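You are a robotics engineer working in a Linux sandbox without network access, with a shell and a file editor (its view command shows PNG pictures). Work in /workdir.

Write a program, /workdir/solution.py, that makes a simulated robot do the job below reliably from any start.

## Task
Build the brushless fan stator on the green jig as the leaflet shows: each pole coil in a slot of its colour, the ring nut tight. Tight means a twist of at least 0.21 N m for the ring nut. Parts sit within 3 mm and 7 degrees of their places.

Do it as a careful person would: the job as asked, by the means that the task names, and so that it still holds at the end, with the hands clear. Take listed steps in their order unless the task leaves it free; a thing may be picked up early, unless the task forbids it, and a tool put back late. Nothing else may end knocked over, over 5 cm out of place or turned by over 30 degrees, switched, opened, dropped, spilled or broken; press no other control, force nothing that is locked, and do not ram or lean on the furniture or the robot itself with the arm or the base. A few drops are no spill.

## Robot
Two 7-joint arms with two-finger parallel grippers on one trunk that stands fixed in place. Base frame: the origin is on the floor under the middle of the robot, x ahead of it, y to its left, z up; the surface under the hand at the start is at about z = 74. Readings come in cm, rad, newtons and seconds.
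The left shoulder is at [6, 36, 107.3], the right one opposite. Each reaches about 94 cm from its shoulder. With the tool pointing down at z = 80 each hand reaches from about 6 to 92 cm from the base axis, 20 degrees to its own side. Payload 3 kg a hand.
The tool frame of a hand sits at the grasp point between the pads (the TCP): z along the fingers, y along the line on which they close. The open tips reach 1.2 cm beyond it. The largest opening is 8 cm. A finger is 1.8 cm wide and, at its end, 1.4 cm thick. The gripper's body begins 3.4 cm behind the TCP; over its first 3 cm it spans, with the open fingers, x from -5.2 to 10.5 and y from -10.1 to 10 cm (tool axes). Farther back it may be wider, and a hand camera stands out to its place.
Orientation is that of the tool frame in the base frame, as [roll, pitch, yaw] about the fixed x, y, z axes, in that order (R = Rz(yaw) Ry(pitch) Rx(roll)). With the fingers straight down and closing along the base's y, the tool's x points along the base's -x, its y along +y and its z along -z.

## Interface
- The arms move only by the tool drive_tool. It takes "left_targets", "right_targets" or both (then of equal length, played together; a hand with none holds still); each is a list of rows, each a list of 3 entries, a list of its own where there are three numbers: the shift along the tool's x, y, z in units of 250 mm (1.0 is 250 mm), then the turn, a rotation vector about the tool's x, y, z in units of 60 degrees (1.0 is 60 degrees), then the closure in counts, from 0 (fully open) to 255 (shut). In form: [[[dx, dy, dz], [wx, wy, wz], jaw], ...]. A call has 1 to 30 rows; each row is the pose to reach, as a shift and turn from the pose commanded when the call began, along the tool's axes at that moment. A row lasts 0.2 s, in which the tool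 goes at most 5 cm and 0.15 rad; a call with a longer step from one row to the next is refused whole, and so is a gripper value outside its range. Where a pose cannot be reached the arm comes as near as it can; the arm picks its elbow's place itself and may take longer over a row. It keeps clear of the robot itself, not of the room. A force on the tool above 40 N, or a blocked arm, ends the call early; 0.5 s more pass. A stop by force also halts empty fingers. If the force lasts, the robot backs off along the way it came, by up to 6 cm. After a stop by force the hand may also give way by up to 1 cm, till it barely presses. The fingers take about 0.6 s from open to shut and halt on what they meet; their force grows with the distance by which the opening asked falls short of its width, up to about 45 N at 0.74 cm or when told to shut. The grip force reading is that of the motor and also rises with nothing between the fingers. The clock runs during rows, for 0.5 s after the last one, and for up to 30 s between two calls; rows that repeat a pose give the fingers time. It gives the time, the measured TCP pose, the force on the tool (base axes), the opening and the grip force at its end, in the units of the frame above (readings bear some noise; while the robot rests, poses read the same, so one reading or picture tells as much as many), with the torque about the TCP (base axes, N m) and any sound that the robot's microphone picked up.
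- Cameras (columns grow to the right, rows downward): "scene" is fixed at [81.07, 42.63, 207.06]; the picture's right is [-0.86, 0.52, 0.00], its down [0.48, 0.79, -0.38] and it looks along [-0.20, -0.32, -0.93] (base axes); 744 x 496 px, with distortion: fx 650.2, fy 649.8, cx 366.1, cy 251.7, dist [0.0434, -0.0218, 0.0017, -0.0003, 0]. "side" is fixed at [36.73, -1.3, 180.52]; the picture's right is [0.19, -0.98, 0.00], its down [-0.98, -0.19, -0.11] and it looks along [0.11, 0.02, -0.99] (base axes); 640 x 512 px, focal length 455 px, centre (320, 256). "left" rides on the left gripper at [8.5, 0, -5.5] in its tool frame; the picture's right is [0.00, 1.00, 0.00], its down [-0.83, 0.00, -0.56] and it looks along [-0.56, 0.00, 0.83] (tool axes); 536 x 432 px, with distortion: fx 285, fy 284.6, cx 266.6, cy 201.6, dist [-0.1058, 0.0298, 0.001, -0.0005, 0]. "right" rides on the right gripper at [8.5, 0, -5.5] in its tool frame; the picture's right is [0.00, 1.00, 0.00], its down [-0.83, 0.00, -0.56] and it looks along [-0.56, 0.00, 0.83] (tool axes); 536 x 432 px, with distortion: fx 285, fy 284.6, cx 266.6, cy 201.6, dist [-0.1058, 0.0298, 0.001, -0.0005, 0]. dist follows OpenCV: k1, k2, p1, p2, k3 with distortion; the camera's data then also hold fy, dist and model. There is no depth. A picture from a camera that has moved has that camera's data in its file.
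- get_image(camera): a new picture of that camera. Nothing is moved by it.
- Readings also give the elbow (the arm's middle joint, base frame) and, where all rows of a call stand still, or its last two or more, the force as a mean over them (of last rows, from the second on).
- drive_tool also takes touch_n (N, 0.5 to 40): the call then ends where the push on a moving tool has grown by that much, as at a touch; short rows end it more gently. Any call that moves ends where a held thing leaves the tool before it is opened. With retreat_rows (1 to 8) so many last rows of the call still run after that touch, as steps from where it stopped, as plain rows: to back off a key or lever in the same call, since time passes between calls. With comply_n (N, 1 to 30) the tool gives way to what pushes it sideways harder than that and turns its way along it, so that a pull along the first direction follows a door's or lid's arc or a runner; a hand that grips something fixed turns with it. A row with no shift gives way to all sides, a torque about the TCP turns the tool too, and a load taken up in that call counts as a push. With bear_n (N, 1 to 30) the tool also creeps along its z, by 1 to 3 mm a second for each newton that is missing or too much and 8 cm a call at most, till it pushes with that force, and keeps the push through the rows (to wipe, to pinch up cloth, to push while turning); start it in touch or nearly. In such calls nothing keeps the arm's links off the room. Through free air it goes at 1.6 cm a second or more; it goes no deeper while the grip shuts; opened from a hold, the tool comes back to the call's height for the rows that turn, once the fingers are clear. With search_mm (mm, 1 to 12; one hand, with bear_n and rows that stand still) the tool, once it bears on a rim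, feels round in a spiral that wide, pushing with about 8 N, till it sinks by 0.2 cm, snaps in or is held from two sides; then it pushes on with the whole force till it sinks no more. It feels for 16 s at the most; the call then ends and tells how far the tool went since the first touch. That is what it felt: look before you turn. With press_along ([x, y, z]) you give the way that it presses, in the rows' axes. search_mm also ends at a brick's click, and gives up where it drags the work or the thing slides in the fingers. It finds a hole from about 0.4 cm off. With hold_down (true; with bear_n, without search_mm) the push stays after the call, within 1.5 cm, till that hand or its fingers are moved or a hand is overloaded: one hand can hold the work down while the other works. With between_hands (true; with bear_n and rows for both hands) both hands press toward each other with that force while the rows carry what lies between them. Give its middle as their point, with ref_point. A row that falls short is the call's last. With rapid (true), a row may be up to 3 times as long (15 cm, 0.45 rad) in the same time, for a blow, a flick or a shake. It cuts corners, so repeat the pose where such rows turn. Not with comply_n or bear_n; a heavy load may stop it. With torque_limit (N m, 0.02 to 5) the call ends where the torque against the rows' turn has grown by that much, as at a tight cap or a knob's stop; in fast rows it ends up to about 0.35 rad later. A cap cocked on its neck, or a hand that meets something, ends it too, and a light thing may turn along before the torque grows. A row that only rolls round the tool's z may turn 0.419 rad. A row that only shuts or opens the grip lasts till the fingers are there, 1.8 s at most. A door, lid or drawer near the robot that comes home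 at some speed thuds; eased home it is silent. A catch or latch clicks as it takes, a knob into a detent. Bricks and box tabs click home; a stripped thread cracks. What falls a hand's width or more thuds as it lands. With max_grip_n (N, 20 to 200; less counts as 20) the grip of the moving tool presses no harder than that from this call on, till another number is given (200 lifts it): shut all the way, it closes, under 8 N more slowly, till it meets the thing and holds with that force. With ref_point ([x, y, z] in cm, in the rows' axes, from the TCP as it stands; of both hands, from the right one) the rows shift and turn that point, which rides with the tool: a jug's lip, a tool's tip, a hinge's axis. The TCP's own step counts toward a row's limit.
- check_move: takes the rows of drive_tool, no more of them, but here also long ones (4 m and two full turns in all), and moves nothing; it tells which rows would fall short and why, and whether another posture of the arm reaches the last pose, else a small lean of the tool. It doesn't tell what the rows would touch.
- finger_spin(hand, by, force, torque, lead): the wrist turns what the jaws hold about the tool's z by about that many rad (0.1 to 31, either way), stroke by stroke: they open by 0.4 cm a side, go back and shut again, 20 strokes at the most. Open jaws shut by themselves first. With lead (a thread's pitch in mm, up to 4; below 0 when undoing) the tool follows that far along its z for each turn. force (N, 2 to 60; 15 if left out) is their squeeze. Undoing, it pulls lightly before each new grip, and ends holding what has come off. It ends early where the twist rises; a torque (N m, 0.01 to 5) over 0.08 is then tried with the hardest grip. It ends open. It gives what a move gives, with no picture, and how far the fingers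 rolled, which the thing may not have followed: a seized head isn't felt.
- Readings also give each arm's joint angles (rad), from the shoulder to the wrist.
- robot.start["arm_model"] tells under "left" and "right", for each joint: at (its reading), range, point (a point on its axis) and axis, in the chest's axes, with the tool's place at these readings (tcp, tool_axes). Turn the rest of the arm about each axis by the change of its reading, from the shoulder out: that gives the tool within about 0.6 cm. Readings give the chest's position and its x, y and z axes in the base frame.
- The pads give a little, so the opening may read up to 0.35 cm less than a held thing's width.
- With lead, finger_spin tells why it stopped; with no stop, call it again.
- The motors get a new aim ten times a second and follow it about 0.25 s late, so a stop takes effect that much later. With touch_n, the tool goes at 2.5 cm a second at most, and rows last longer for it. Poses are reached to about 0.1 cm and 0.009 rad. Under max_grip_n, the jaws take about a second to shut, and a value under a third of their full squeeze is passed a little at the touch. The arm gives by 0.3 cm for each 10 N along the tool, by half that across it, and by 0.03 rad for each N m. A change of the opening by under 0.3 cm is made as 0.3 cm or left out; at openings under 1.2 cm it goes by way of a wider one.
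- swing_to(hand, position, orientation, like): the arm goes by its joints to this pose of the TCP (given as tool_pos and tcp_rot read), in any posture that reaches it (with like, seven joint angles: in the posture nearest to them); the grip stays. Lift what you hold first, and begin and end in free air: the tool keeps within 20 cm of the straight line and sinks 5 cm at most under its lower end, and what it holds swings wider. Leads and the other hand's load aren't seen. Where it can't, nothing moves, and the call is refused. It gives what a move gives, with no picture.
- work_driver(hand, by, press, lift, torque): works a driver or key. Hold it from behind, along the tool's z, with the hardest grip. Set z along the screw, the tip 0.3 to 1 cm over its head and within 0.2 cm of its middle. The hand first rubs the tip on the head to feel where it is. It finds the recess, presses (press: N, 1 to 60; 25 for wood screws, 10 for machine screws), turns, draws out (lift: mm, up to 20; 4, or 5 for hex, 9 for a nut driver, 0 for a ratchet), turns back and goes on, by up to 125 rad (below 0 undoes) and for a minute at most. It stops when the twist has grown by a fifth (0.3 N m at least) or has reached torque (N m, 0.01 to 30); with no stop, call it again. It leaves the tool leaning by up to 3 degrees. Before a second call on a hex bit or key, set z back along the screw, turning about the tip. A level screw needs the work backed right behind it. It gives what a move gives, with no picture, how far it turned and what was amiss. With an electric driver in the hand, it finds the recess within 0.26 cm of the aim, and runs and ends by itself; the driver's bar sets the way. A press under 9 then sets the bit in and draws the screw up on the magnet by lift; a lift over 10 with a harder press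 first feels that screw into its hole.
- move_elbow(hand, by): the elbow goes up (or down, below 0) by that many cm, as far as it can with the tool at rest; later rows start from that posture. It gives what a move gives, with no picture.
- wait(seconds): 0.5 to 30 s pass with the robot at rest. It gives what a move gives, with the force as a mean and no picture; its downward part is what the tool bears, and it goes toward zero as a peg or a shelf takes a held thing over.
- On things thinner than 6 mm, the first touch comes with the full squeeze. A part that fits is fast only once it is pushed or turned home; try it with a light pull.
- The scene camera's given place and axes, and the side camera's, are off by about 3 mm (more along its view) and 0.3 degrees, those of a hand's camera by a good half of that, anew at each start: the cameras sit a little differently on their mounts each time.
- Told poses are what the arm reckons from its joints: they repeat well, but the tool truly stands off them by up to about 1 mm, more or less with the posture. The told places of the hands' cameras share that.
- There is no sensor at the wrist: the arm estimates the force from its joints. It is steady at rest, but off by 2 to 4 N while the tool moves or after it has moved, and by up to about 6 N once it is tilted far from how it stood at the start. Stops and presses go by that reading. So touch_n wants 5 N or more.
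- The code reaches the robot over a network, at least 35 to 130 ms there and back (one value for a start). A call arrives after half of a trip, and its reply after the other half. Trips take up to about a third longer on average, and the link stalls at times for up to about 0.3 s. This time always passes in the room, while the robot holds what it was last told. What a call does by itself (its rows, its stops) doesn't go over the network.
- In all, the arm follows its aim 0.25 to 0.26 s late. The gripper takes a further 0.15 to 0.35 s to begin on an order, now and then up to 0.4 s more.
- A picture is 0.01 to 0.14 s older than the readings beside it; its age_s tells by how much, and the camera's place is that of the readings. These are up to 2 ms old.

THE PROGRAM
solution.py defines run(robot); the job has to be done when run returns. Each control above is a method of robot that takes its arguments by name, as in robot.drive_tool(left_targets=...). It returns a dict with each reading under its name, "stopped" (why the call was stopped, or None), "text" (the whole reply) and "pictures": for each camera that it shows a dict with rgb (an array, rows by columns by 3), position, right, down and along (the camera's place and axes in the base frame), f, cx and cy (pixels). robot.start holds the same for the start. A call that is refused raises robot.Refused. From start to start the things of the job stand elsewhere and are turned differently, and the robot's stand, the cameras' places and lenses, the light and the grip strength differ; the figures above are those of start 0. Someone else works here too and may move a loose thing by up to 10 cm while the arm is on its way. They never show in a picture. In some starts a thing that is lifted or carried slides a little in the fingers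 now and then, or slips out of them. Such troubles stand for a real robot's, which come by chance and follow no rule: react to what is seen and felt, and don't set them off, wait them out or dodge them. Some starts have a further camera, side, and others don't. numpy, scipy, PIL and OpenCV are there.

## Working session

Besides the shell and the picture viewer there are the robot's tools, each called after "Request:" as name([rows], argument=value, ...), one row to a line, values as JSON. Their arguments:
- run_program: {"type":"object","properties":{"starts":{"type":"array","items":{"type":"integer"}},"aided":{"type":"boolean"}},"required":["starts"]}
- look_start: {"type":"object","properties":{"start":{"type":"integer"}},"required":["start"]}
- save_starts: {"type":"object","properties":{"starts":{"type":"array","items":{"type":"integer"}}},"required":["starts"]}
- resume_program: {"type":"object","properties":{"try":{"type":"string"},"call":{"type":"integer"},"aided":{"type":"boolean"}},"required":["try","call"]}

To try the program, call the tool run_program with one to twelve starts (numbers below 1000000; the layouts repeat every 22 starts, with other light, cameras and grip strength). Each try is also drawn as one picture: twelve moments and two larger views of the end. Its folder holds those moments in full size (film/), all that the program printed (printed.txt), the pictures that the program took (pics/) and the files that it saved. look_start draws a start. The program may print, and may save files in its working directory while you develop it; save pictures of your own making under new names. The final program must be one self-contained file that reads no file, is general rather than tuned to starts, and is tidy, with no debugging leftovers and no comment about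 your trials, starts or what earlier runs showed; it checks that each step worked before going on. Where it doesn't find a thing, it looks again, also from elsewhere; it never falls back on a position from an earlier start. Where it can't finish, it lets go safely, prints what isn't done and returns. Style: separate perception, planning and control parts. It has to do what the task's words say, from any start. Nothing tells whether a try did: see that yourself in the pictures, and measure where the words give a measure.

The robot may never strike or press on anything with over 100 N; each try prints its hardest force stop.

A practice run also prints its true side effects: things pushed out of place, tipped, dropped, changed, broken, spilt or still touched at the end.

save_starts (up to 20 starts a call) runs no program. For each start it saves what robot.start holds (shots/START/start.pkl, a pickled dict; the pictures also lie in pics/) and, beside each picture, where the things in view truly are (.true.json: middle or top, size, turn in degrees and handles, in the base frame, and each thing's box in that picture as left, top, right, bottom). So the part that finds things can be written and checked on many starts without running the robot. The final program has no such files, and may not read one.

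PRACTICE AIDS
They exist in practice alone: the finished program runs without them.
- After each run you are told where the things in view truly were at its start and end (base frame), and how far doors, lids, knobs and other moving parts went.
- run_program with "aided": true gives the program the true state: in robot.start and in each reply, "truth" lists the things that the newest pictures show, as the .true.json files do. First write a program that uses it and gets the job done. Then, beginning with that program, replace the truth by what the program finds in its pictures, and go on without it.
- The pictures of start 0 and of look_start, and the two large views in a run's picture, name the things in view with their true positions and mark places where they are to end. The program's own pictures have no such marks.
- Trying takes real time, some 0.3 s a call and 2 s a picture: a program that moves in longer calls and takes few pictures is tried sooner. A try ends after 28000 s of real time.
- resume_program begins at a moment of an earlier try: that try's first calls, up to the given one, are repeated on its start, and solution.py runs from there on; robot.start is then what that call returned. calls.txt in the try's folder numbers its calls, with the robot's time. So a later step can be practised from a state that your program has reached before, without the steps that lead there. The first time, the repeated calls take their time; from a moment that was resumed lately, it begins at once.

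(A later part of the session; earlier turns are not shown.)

View /workdir/my/scenes0.png

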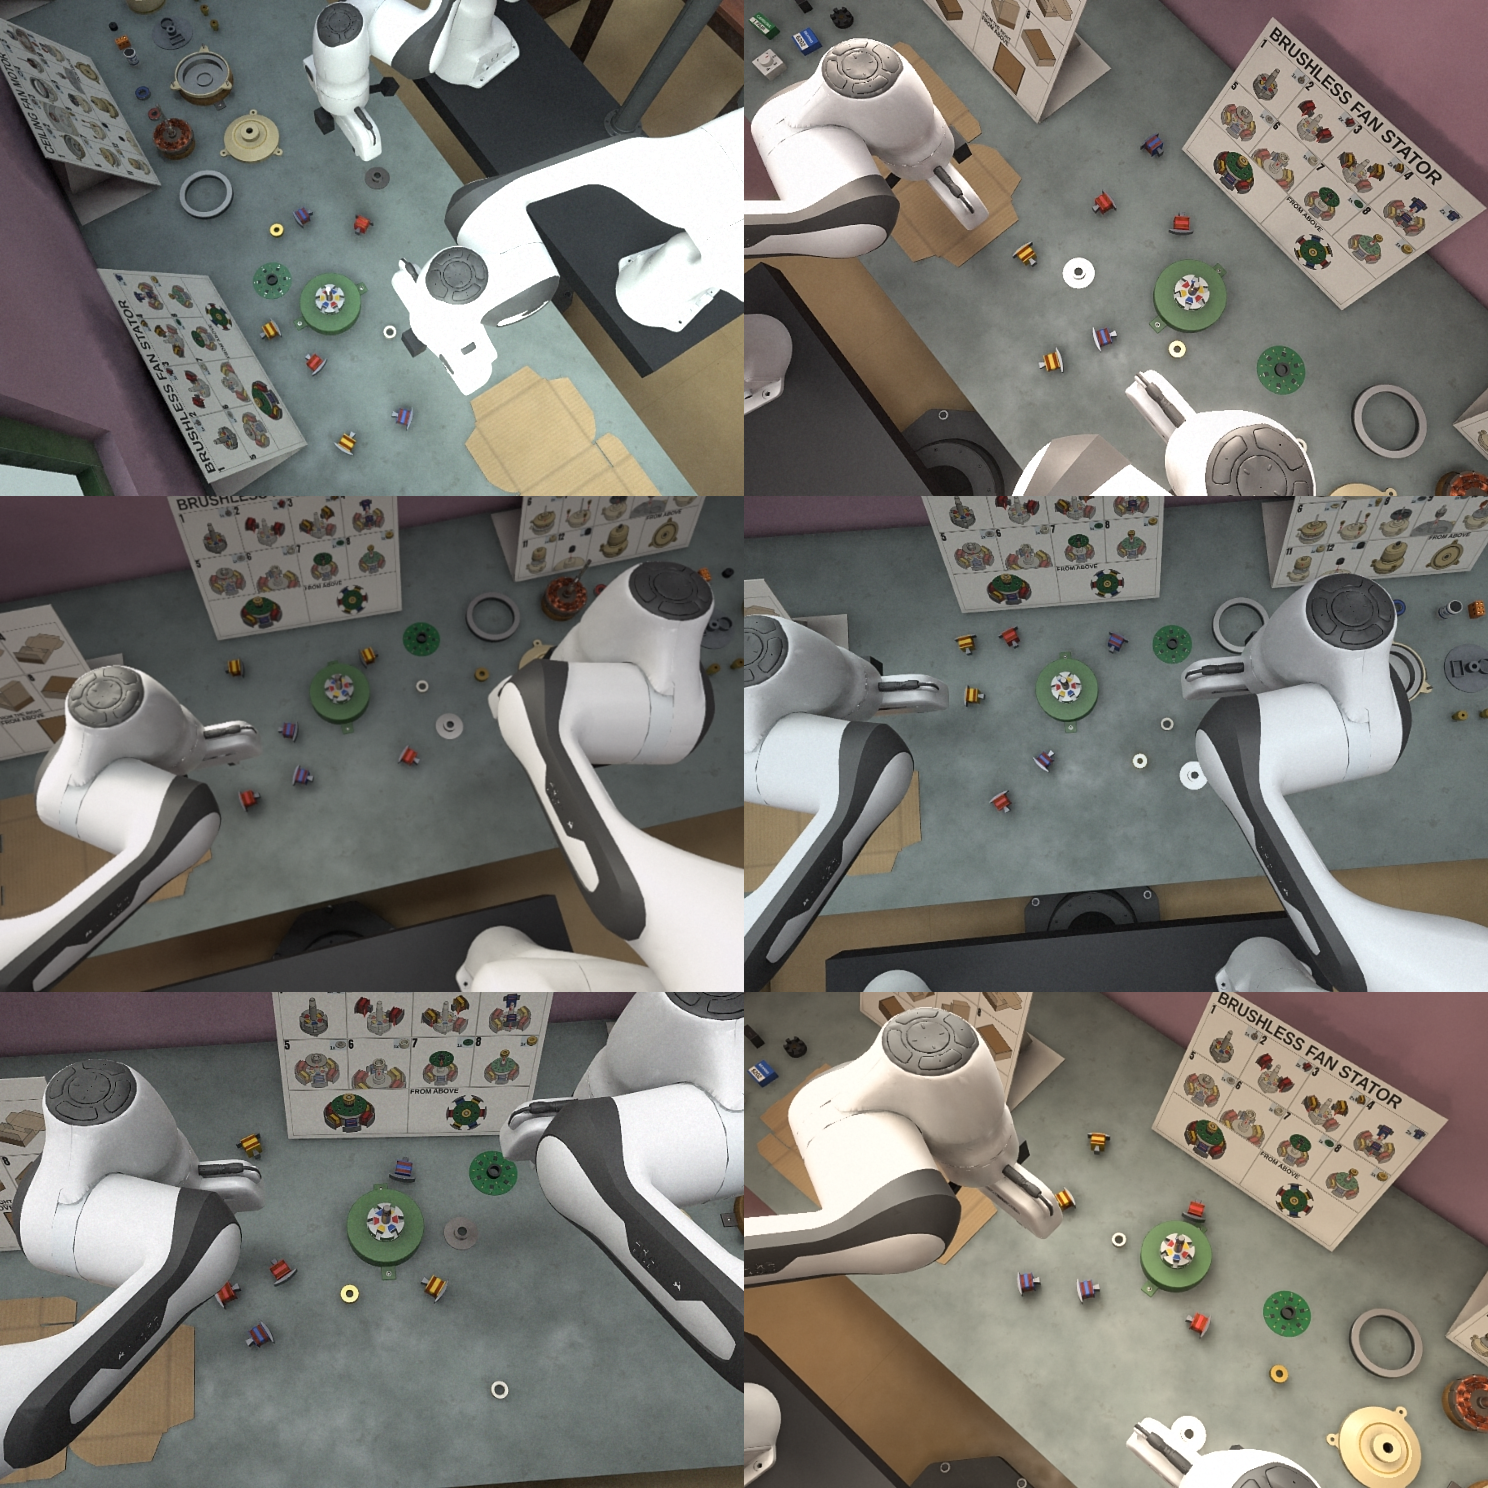

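View /workdir/my/scenes12.png

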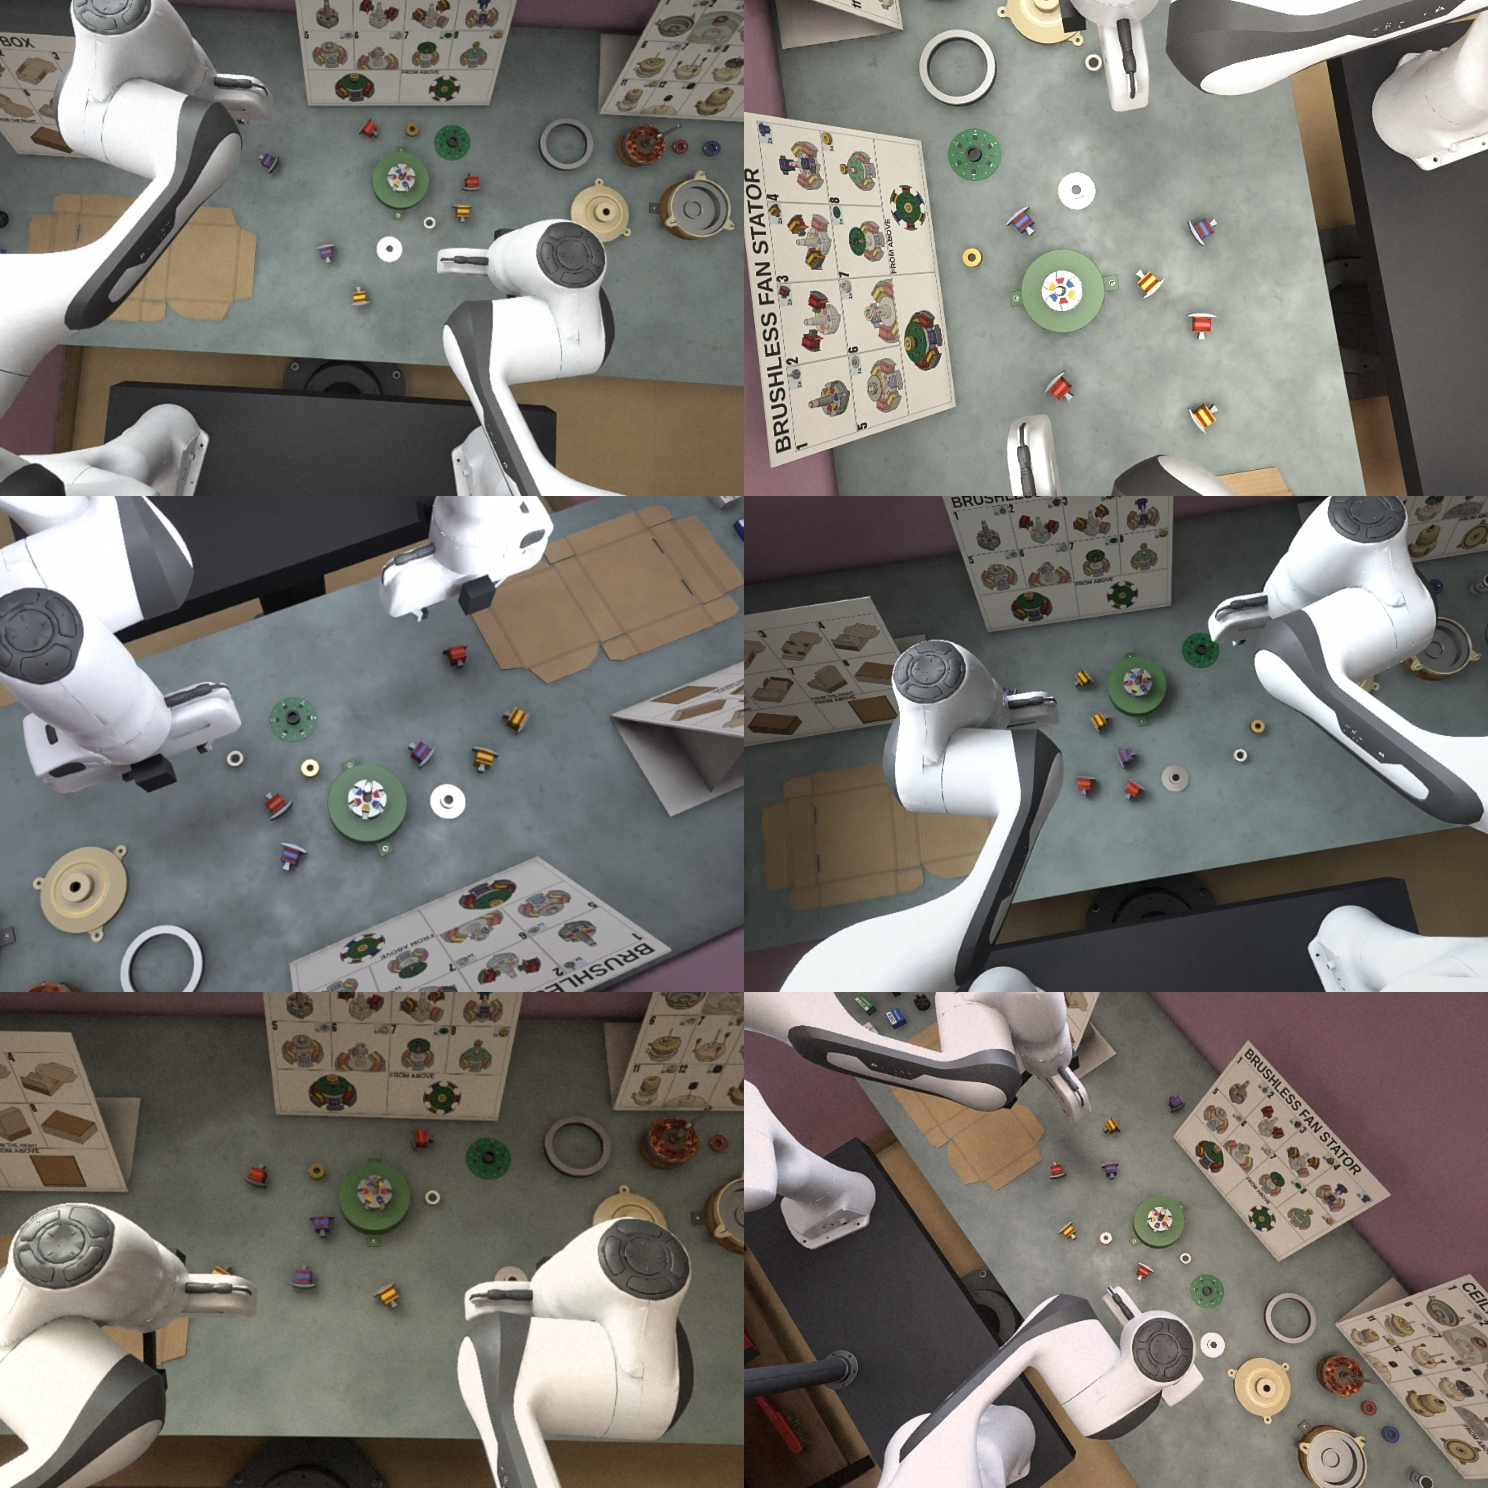

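```bash
cd /workdir; cat > my/geom.py <<'E'
import numpy as np, cv2, json
def cam_from_json(p):
    d=json.load(open(p))
    for k in ('position','right','down','along'): d[k]=np.array(d[k],float)
    return d
def KD(c):
    K=np.array([[c['f'],0,c['cx']],[0,c.get('fy',c['f']),c['cy']],[0,0,1.]])
    D=np.array(c.get('dist',[0,0,0,0,0]),float)
    return K,D
def rays(c,uv):
    K,D=KD(c)
    n=cv2.undistortPointsIter(np.array(uv,float).reshape(-1,1,2),K,D,None,None,(3,50,1e-9)).reshape(-1,2)
    return n[:,:1]*c['right']+n[:,1:]*c['down']+c['along']
def onplane(c,uv,z):
    r=rays(c,uv); t=(z-c['position'][2])/r[:,2]
    return c['position']+r*t[:,None]
def proj(c,P):
    K,D=KD(c); P=np.asarray(P,float); sh=P.shape[:-1]
    d=P.reshape(-1,3)-c['position']
    x=d@c['right']; y=d@c['down']; z=d@c['along']
    x=x/z;y=y/z; r2=x*x+y*y
    k=1+D[0]*r2+D[1]*r2*r2+D[4]*r2**3
    xd=x*k+2*D[2]*x*y+D[3]*(r2+2*x*x); yd=y*k+D[2]*(r2+2*y*y)+2*D[3]*x*y
    return np.stack([K[0,0]*xd+K[0,2],K[1,1]*yd+K[1,2]],-1).reshape(sh+(2,))
def tri(cs,uvs):
    A=np.zeros((3,3));b=np.zeros(3)
    for c,uv in zip(cs,uvs):
        r=rays(c,[uv])[0]; r/=np.linalg.norm(r)
        M=np.eye(3)-np.outer(r,r); A+=M; b+=M@c['position']
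    return np.linalg.solve(A,b)
E
python3 - <<'E'
import sys; sys.path.insert(0,'/workdir/my')
from geom import *
for s,pts in ((1,[(1184-744,150),(1342-744,308)]),(13,[(955-744,405),(920-744,140)]),(2,[(219,640-496),(401,609-496)]),(12,[(307,105),(490,105)])):
    c=cam_from_json(f'/workdir/shots/{s}/pics/000_scene.json')
    print(s,onplane(c,pts,74))
c=cam_from_json(f'/workdir/shots/0/pics/000_scene.json'); print(onplane(c,[(307,445),(213,275)],74))
c2=cam_from_json(f'/workdir/shots/0/pics/000_left.json')
print(tri([c,c2],[(210,483),(261,419)]), tri([c,c2],[(307,445),(261,231)]))
E
```

```text
1 [[ 90.23692254  14.78890029  74.        ]
 [ 90.46290741 -26.69895466  74.        ]]
13 [[ 85.2165059   -2.48996797  74.        ]
 [ 84.66276444 -44.68985689  74.        ]]
2 [[ 85.20895914   6.72952058  74.        ]
 [ 84.03149847 -35.11098112  74.        ]]
12 [[ 82.07597179  10.86430898  74.        ]
 [ 84.55296598 -31.58764153  74.        ]]
[[ 84.04887351  25.11754076  74.        ]
 [ 84.26296182 -16.50585676  74.        ]]
[ 98.83967637  25.67597633 100.63655565] [84.01363949 25.32988833 75.4487086 ]
```

```bash
cd /workdir; cat > my/explib.py <<'E'
import numpy as np, pickle, cv2
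from scipy.spatial.transform import Rotation as Rot
R0=np.array([[-1,0,0],[0,1,0],[0,0,-1.]])
def Rz(a): return Rot.from_euler('z',a).as_matrix()
def Ry(a): return Rot.from_euler('y',a).as_matrix()
class Arm:
    def __init__(s,robot,hand):
        s.r=robot; s.h=hand; s.last=robot.start
        s.p=np.array(robot.start[hand+'_tool_pos']); s.R=Rot.from_euler('xyz',robot.start[hand+'_tcp_rot']).as_matrix(); s.jaw=0
    def meas(s,rep=None):
        rep=rep or s.last
        return np.array(rep[s.h+'_tool_pos']),Rot.from_euler('xyz',rep[s.h+'_tcp_rot']).as_matrix()
    def go(s,p,R=None,jaw=None,step=4.5,hold=0,**kw):
        p=np.array(p,float); R=s.R if R is None else R
        if jaw is not None: s.jaw=jaw
        d=s.R.T@(p-s.p); w=Rot.from_matrix(s.R.T@R).as_rotvec()
        n=int(max(1,np.ceil(np.linalg.norm(d)/step),np.ceil(np.linalg.norm(w)/0.14)))
        rows=[[list(d*(i/n)/25),list(w*(i/n)/(np.pi/3)),s.jaw] for i in range(1,n+1)]
        rows+=[rows[-1]]*hold
        rep=s.r.drive_tool(**{s.h+'_targets':rows},**kw)
        s.last=rep; s.p=p; s.R=R
        if rep['stopped']: s.p,s.R=s.meas()
        m,Rm=s.meas()
        print('go',s.h,np.round(p,2),'->',m,'rot err',np.round(Rot.from_matrix(Rm@R.T).as_rotvec(),3),'F',rep[s.h+'_wrist_force'],'gap',rep[s.h+'_finger_gap'],'stop',rep['stopped'],'t',rep['t'],list(rep['pictures']))
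        return rep
    def cam_at(s,c,R): return s.go(np.array(c)-R@np.array([8.5,0,-5.5]),R)
E
cat my/explib.py > solution.py; cat >> solution.py <<'E'
def run(robot):
    a=Arm(robot,'right')
    def snap():
        r=robot.get_image(camera='right'); print(r['text'], list(r['pictures']))
    R=Ry(-np.radians(26))@R0
    rep=a.cam_at([62,4,108],R); print(rep['text']); snap()
    for y in (15,4,-7):
        a.cam_at([76,y,104],R); snap()
    for y in (-7,4,15):
        a.cam_at([71,y,97],R); snap()
    a.go([60,3,100],R0)
    a.go([65.7,3,89],R0); snap()
    a.go([72,3,89],R0); snap()
    R=Ry(np.radians(25))@R0
    a.cam_at([64,3,98],R); snap()
    a.go([60,3,95],R0)
    a.go([60.5,-18,90],R0); snap()
    a.go([60.5,-18,82],R0); snap()
    a.go([60.5,-18,82],Rz(np.pi/2)@R0); snap()
    a.go([60.5,-18,82],R0);
    a.go([60.5,-18,82],Rz(-np.pi/2)@R0); snap()
    a.go([50.8,-9.3,82],Rz(-np.pi/2)@R0); snap()
    a.go([50.8,-9.3,82],R0); snap()
    a.go([41,-18.3,81],R0); snap()
    a.go([67.3,-18.2,81],R0); snap()
    a.go([73.7,-8.6,84],R0); snap()
    a.go([60,-18.2,100],R0); snap()
E
```

```text
(no output)
```

Request:
run_program(starts=[0], aided=true)

```text
start 0: the program ran to its end; ended at 44 s after 43 calls; force stops 0; side effects: none; picture: runs/003_start0/film.png
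truly, at the start (base frame, cm): red pole coil middle [74.8, 12.0, 75.5], turned 108.0 degrees; yellow pole coil middle [76.9, 29.1, 75.5], turned 28.0 degrees; blue pole coil middle [65.3, 30.5, 75.5], turned 133.0 degrees; red pole coil middle [50.8, -9.3, 75.5], turned -148.0 degrees; yellow pole coil middle [79.6, 1.6, 75.5], turned -179.0 degrees; blue pole coil middle [60.5, -18.0, 75.5], turned 2.0 degrees; clamp disc middle [41.0, -18.3, 74.7], turned -161.0 degrees; nylon spacer middle [58.1, 14.6, 74.6], turned 26.0 degrees; driver board middle [73.7, -8.6, 74.7], turned -143.0 degrees; ring nut middle [67.3, -18.2, 74.7], turned 89.0 degrees; stator hub middle [65.7, 3.0, 80.0], turned -90.0 degrees; top cover middle [61.9, -42.5, 76.0], turned -90.0 degrees; spares box lid flap middle [44.7, 36.9, 74.1], turned to 0.0 degrees (shut 90.0, open 0.0); spares box left lid wing middle [55.2, 46.2, 74.1], turned to 0.0 degrees (shut 90.0, open 0.0); spares box lid middle [44.7, 46.5, 74.1], turned to 0.0 degrees (shut 90.0, open 0.0); rotor ring middle [76.7, -34.5, 74.8], turned -90.0 degrees
truly, at the end (base frame, cm): red pole coil middle [74.8, 12.0, 75.5], turned 108.0 degrees; yellow pole coil middle [76.9, 29.1, 75.5], turned 28.0 degrees; blue pole coil middle [65.3, 30.5, 75.5], turned 133.0 degrees; red pole coil middle [50.8, -9.3, 75.5], turned -148.0 degrees; yellow pole coil middle [79.6, 1.6, 75.5], turned -179.0 degrees; blue pole coil middle [60.5, -18.0, 75.5], turned 2.0 degrees; clamp disc middle [41.0, -18.3, 74.7], turned -161.0 degrees; nylon spacer middle [58.1, 14.6, 74.6], turned 26.0 degrees; driver board middle [73.7, -8.6, 74.7], turned -143.0 degrees; ring nut middle [67.3, -18.2, 74.7], turned 89.0 degrees; top cover middle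 [61.9, -42.5, 76.0], turned -90.0 degrees; stator hub middle [65.7, 3.0, 80.0], turned -90.0 degrees; rotor ring middle [76.7, -34.5, 74.8], turned -90.0 degrees; spares box lid flap middle [44.7, 36.9, 74.1], turned to 0.0 degrees (shut 90.0, open 0.0); spares box left lid wing middle [55.2, 46.2, 74.1], turned to 0.0 degrees (shut 90.0, open 0.0); wound fan stator middle [76.7, -50.5, 82.5], turned -90.0 degrees
truly, parts that move: spares box lid flap turns from 90 (shut) to 0 (open) degrees: 0 at the start, 0 to 0 on the way, 0 at the end; spares box left lid wing turns from 90 (shut) to 0 (open) degrees: 0 at the start, 0 to 0 on the way, 0 at the end; spares box lid turns from 90 (shut) to 0 (open) degrees: 0 at the start, 0 to 0 on the way, 0 at the end
p 7.99 stop None t 10.9 []
taken ['right']
go right [81.05 15.   95.78] -> [74.42  9.71 97.71] rot err [-0.003 -0.    -0.003] F [-0.4, 0.1, 0.4] gap 7.99 stop None t 12.5 []
taken ['right']
go right [ 60.   3. 100.] -> [ 53.35  -2.21 101.81] rot err [ 0.002 -0.007  0.002] F [0.5, 1.4, -0.3] gap 7.99 stop None t 14.4 []
go right [65.7  3.  89. ] -> [59.07 -2.24 90.91] rot err [-0.003 -0.002  0.002] F [-0.1, -0.7, 0.1] gap 7.99 stop None t 15.9 []
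taken ['right']
go right [72.  3. 89.] -> [65.43 -2.23 90.91] rot err [-0.003 -0.     0.004] F [-0.3, 0.4, 0.0] gap 7.99 stop None t 17.0 []
taken ['right']
go right [69.38  3.   89.42] -> [62.7  -2.2  91.35] rot err [0.001 0.001 0.005] F [0.1, 1.3, 0.6] gap 7.99 stop None t 18.7 []
taken ['right']
go right [60.  3. 95.] -> [53.31 -2.24 96.9 ] rot err [-0.    -0.002 -0.002] F [0.2, -0.5, -0.6] gap 7.99 stop None t 20.4 []
go right [ 60.5 -18.   90. ] -> [ 53.85 -23.26  91.88] rot err [0.004 0.    0.001] F [-1.3, 0.2, 0.0] gap 7.99 stop None t 22.1 []
taken ['right']
go right [ 60.5 -18.   82. ] -> [ 53.84 -23.2   83.86] rot err [-0.002  0.001  0.001] F [-1.4, 1.7, -0.7] gap 7.99 stop None t 23.3 []
taken ['right']
go right [ 60.5 -18.   82. ] -> [ 53.91 -23.19  83.91] rot err [0.002 0.    0.005] F [0.3, -1.0, 0.3] gap 7.99 stop None t 26.6 []
taken ['right']
go right [ 60.5 -18.   82. ] -> [ 53.86 -23.18  83.92] rot err [ 0.004  0.002 -0.004] F [-0.6, 0.1, -0.9] gap 7.99 stop None t 29.8 []
go right [ 60.5 -18.   82. ] -> [ 53.92 -23.21  83.93] rot err [ 0.004  0.002 -0.007] F [-0.7, 1.3, -1.0] gap 7.99 stop None t 32.8 []
taken ['right']
go right [50.8 -9.3 82. ] -> [ 44.21 -14.54  83.9 ] rot err [ 0.002 -0.002 -0.003] F [0.2, -0.5, 0.0] gap 7.99 stop None t 34.3 []
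taken ['right']
go right [50.8 -9.3 82. ] -> [ 44.2  -14.53  83.9 ] rot err [-0.     0.002  0.002] F [-0.2, -0.6, -0.6] gap 7.99 stop None t 37.5 []
taken ['right']
go right [ 41.  -18.3  81. ] -> [ 34.37 -23.56  82.86] rot err [ 0.004 -0.002 -0.004] F [-1.0, 2.0, 0.2] gap 7.99 stop None t 38.9 []
taken ['right']
go right [ 67.3 -18.2  81. ] -> [ 60.69 -23.47  82.91] rot err [-0.002  0.005 -0.004] F [-0.6, 0.4, -0.3] gap 7.99 stop None t 40.8 []
taken ['right']
go right [73.7 -8.6 84. ] -> [ 67.12 -13.81  85.87] rot err [-0.004  0.003 -0.004] F [0.8, 1.9, -1.2] gap 7.99 stop None t 42.2 []
taken ['right']
go right [ 60.  -18.2 100. ] -> [ 53.39 -23.45 101.78] rot err [ 0.003 -0.002 -0.004] F [0.5, 0.1, 0.8] gap 7.99 stop None t 44.2 []
taken ['right']
```

```bash
cd /workdir; ls runs/003_start0 runs/003_start0/pics; head -50 runs/003_start0/printed.txt; head -20 runs/003_start0/calls.txt
```

```text
runs/003_start0:
calls.txt
film
film.png
pics
printed.txt
solution.py

runs/003_start0/pics:
000_left.json
000_left.png
000_right.json
000_right.png
000_scene.json
000_scene.png
000_side.json
000_side.png
002_right.json
002_right.png
004_right.json
004_right.png
007_right.json
007_right.png
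009_right.json
009_right.png
011_right.json
011_right.png
013_right.json
013_right.png
016_right.json
016_right.png
019_right.json
019_right.png
022_right.json
022_right.png
024_right.json
024_right.png
028_right.json
028_right.png
030_right.json
030_right.png
032_right.json
032_right.png
036_right.json
036_right.png
038_right.json
038_right.png
041_right.json
041_right.png
043_right.json
043_right.png
045_right.json
045_right.png
047_right.json
047_right.png
050_right.json
050_right.png
go right [ 72.05   4.   106.78] -> [ 72.09   3.96 106.79] rot err [-0.003  0.005 -0.003] F [1.8, 1.0, 0.2] gap 7.99 stop None t 2.0 []
t: 2.0
left_tool_pos: [58.86, 26.34, 109.8]
left_tcp_rot: [3.142, 0.002, 3.142]
left_wrist_force: [-1.4, -1.7, 0.4]
left_torque: [0.17, -0.28, -0.01]
left_finger_gap: 7.99
left_finger_force: 0.2
left_joint angles: [0.133, -0.051, 0.045, 2.058, 0.002, 1.133, 0.178]
left_elbow: [12.5, 34.69, 139.3]
right_tool_pos: [72.09, 3.96, 106.79]
right_tcp_rot: [-3.138, 0.449, 3.14]
right_wrist_force: [1.8, 1.0, 0.2]
right_torque: [-0.09, 0.05, -0.04]
right_finger_gap: 7.99
right_finger_force: 0.1
right_joint angles: [0.494, 0.534, 0.113, 1.445, -0.415, 0.827, 0.815]
right_elbow: [25.9, -24.2, 130.31]
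right joints allow a turn about the tool's z of: [1.396, -4.712]
chest position: [-0.02, -0.03, 107.3]
chest axes: [[1.0, 0.0001, 0.0001], [-0.0001, 1.0, 0.0002], [-0.0001, -0.0002, 1.0]]
taken ['right']
go right [ 86.05  15.   102.78] -> [ 79.37   9.74 104.64] rot err [-0.001 -0.    -0.001] F [-0.1, 0.0, -0.3] gap 7.99 stop None t 3.7 []
taken ['right']
go right [ 86.05   4.   102.78] -> [ 79.45  -1.07 104.67] rot err [-0.001 -0.    -0.001] F [-0.6, 0.5, -0.9] gap 7.99 stop None t 6.0 []
taken ['right']
go right [ 86.05  -7.   102.78] -> [ 79.4  -12.12 104.67] rot err [-0.001 -0.001 -0.002] F [0.8, -0.1, -1.2] gap 7.99 stop None t 7.6 []
taken ['right']
go right [81.05 -7.   95.78] -> [ 74.46 -12.18  97.71] rot err [-0.001 -0.001 -0.001] F [0.5, -0.9, -0.4] gap 7.99 stop None t 9.5 []
taken ['right']
go right [81.05  4.   95.78] -> [74.51 -1.32 97.67] rot err [-0.003 -0.    -0.005] F [-0.7, -0.7, -0.6] gap 7.99 stop None t 10.9 []
taken ['right']
go right [81.05 15.   95.78] -> [74.42  9.71 97.71] rot err [-0.003 -0.    -0.003] F [-0.4, 0.1, 0.4] gap 7.99 stop None t 12.5 []
taken ['right']
go right [ 60.   3. 100.] -> [ 53.35  -2.21 101.81] rot err [ 0.002 -0.007  0.002] F [0.5, 1.4, -0.3] gap 7.99 stop None t 14.4 []
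go right [65.7  3.  89. ] -> [59.07 -2.24 90.91] rot err [-0.003 -0.002  0.002] F [-0.1, -0.7, 0.1] gap 7.99 stop None t 15.9 []
taken ['right']
go right [72.  3. 89.] -> [65.43 -2.23 90.91] rot err [-0.003 -0.     0.004] F [-0.3, 0.4, 0.0] gap 7.99 stop None t 17.0 []
taken ['right']
go right [69.38  3.   89.42] -> [62.7  -2.2  91.35] rot err [0.001 0.001 0.005] F [0.1, 1.3, 0.6] gap 7.99 stop None t 18.7 []
taken ['right']
go right [60.  3. 95.] -> [53.31 -2.24 96.9 ] rot err [-0.    -0.002 -0.002] F [0.2, -0.5, -0.6] gap 7.99 stop None t 20.4 []
go right [ 60.5 -18.   90. ] -> [ 53.85 -23.26  91.88] rot err [0.004 0.    0.001] F [-1.3, 0.2, 0.0] gap 7.99 stop None t 22.1 []
taken ['right']
go right [ 60.5 -18.   82. ] -> [ 53.84 -23.2   83.86] rot err [-0.002  0.001  0.001] F [-1.4, 1.7, -0.7] gap 7.99 stop None t 23.3 []
taken ['right']
go right [ 60.5 -18.   82. ] -> [ 53.91 -23.19  83.91] rot err [0.002 0.    0.005] F [0.3, -1.0, 0.3] gap 7.99 stop None t 26.6 []
taken ['right']
go right [ 60.5 -18.   82. ] -> [ 53.86 -23.18  83.92] rot err [ 0.004  0.002 -0.004] F [-0.6, 0.1, -0.9] gap 7.99 stop None t 29.8 []
go right [ 60.5 -18.   82. ] -> [ 53.92 -23.21  83.93] rot err [ 0.004  0.002 -0.007] F [-0.7, 1.3, -1.0] gap 7.99 stop None t 32.8 []
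1 2.0 s drive_tool
2 2.1 s get_image
3 3.7 s drive_tool
4 3.8 s get_image
5 6.0 s drive_tool
6 6.2 s get_image
7 7.6 s drive_tool
8 7.7 s get_image
9 9.5 s drive_tool
10 9.7 s get_image
11 10.9 s drive_tool
12 11.1 s get_image
13 12.5 s drive_tool
14 12.6 s get_image
15 14.4 s drive_tool
16 15.9 s drive_tool
17 16.0 s get_image
18 17.0 s drive_tool
19 17.2 s get_image
20 18.7 s drive_tool
```

```bash
cd /workdir; cat > my/mont.py <<'E'
import sys,cv2,numpy as np
def mont(ims,cols,out,scale=1,labels=None):
    ims=[cv2.resize(i,None,fx=scale,fy=scale,interpolation=cv2.INTER_CUBIC) if scale!=1 else i.copy() for i in ims]
    h=max(i.shape[0] for i in ims); w=max(i.shape[1] for i in ims)
    rows=(len(ims)+cols-1)//cols
    M=np.zeros((rows*h,cols*w,3),np.uint8)
    for k,i in enumerate(ims):
        if labels: cv2.putText(i,str(labels[k]),(3,13),0,0.45,(0,0,0),3); cv2.putText(i,str(labels[k]),(3,13),0,0.45,(0,255,255),1)
        M[k//cols*h:k//cols*h+i.shape[0],k%cols*w:k%cols*w+i.shape[1]]=i
    cv2.imwrite(out,M)
if __name__=='__main__':
    out,cols,scale=sys.argv[1],int(sys.argv[2]),float(sys.argv[3])
    fs=sys.argv[4:]
    mont([cv2.imread(f) for f in fs],cols,out,scale,[f.split('/')[-1] for f in fs])
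E
P=runs/003_start0/pics; python3 my/mont.py my/a.png 2 1.5 $P/002_right.png $P/004_right.png $P/007_right.png $P/009_right.png $P/011_right.png $P/013_right.png
```

```text
(no output)
```

View /workdir/my/a.png

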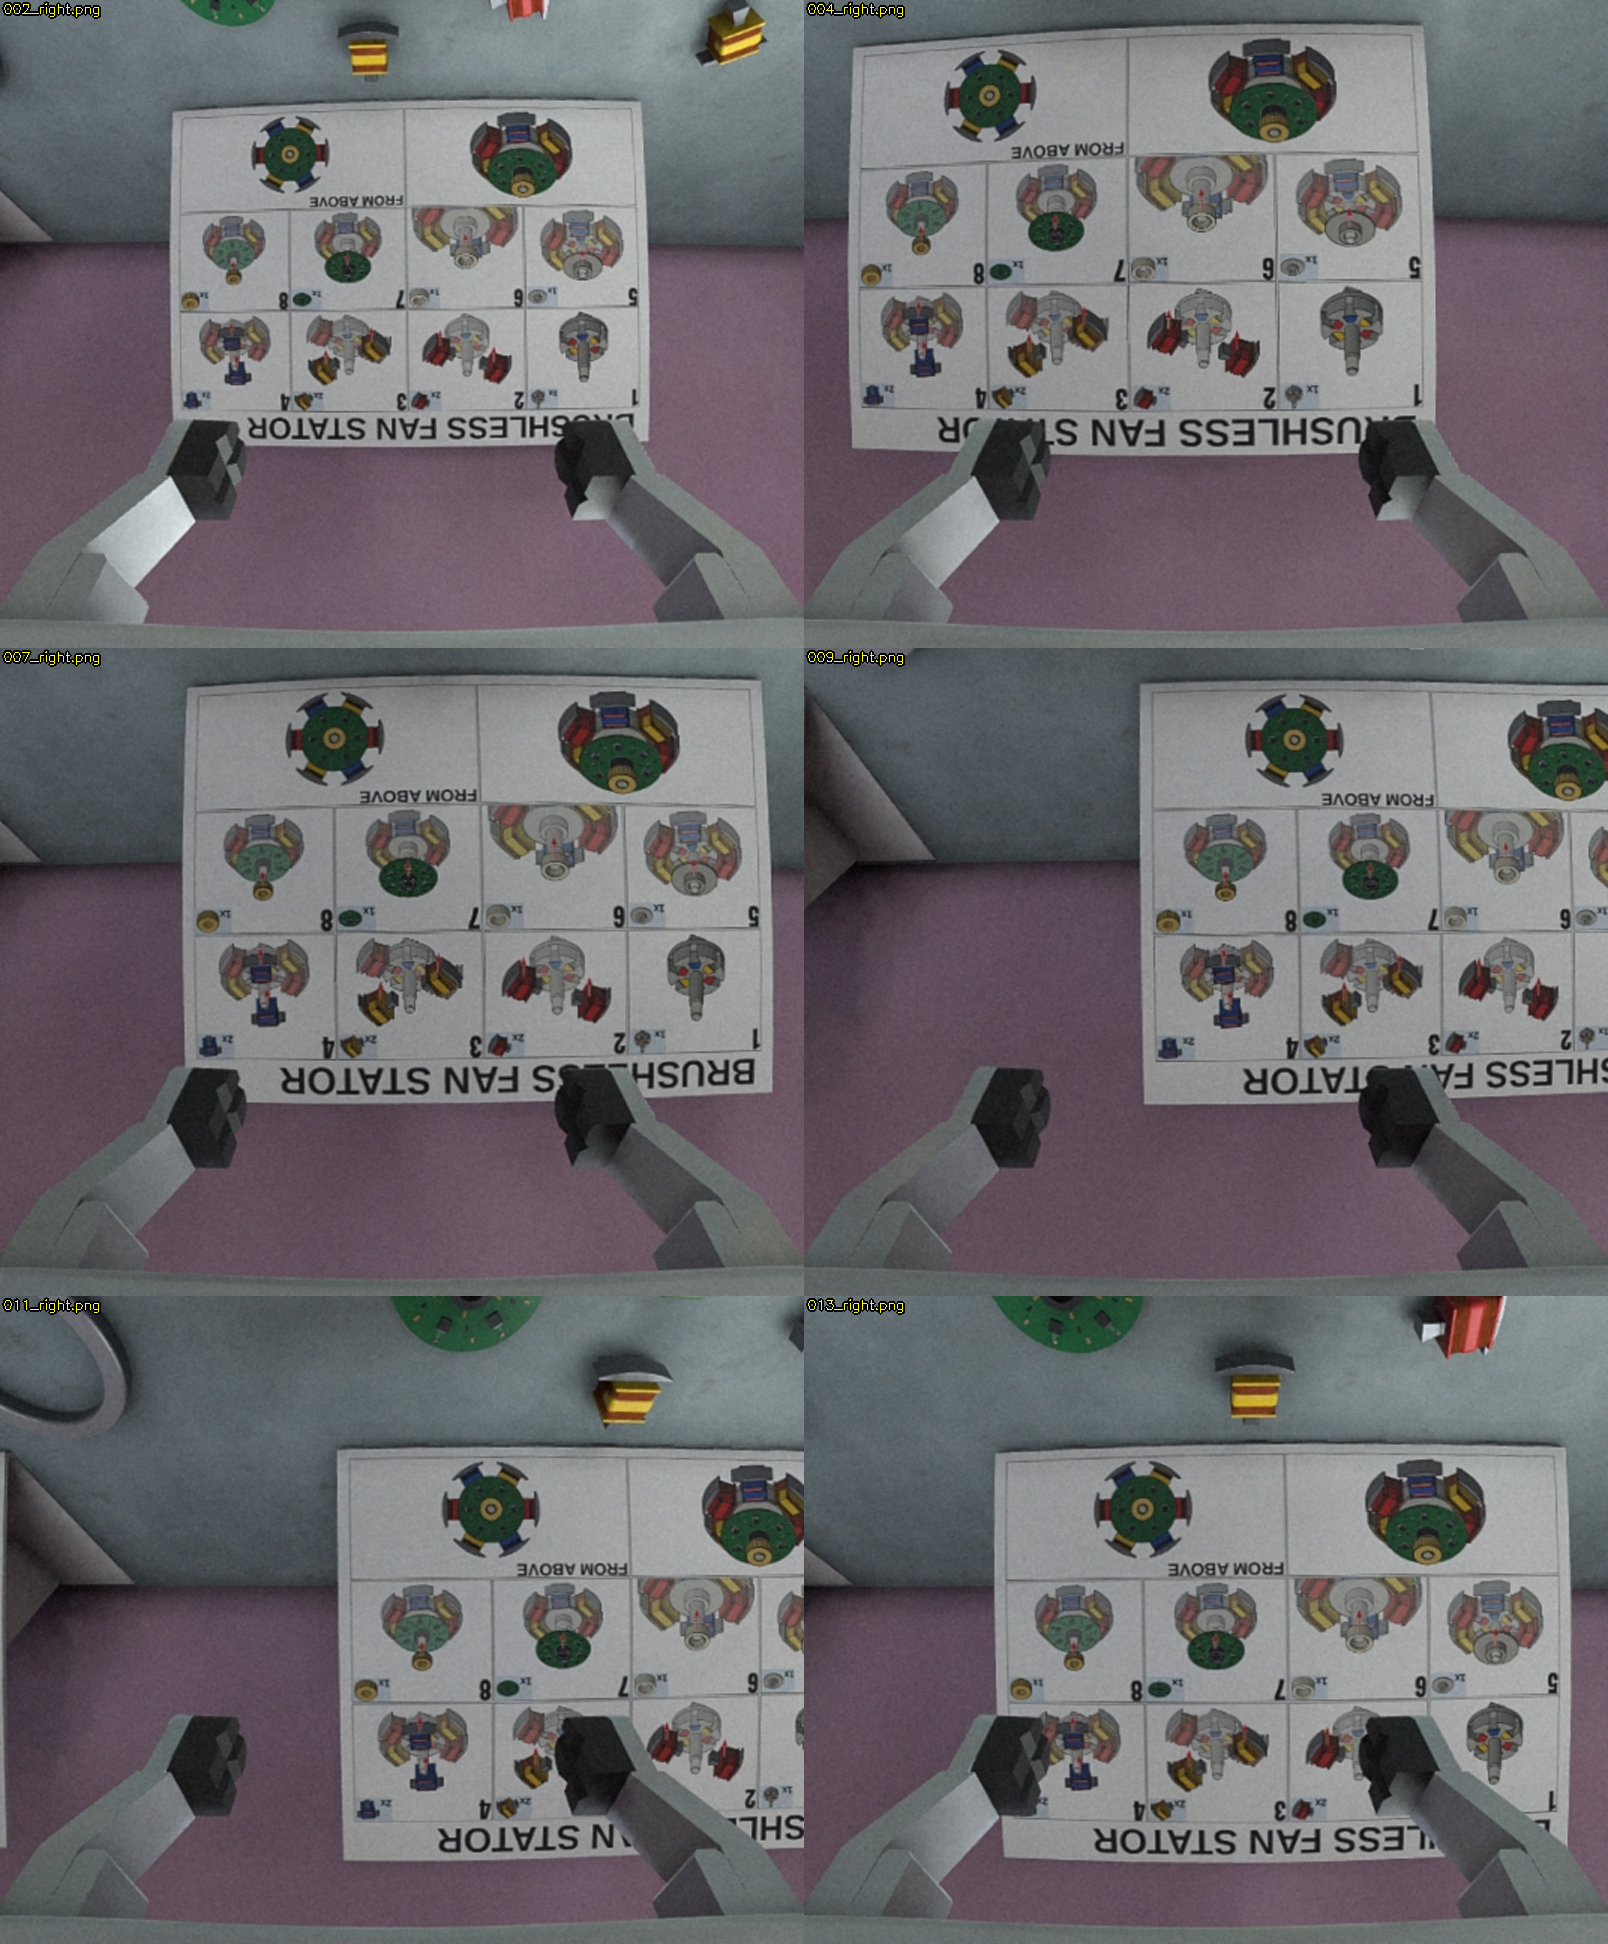

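```bash
cd /workdir; python3 -c "
import cv2
im=cv2.imread('runs/003_start0/pics/007_right.png')[15:305,115:525][::-1,::-1]
im=cv2.resize(im,None,fx=4,fy=4,interpolation=cv2.INTER_LANCZOS4)
cv2.imwrite('my/b.png',cv2.convertScaleAbs(im,alpha=1.5))
"; P=runs/003_start0/pics; python3 my/mont.py my/a.png 3 1.2 $P/0{19,22,24,28,30,32,36,38,41,43,45,47}_right.png
```

```text
(no output)
```

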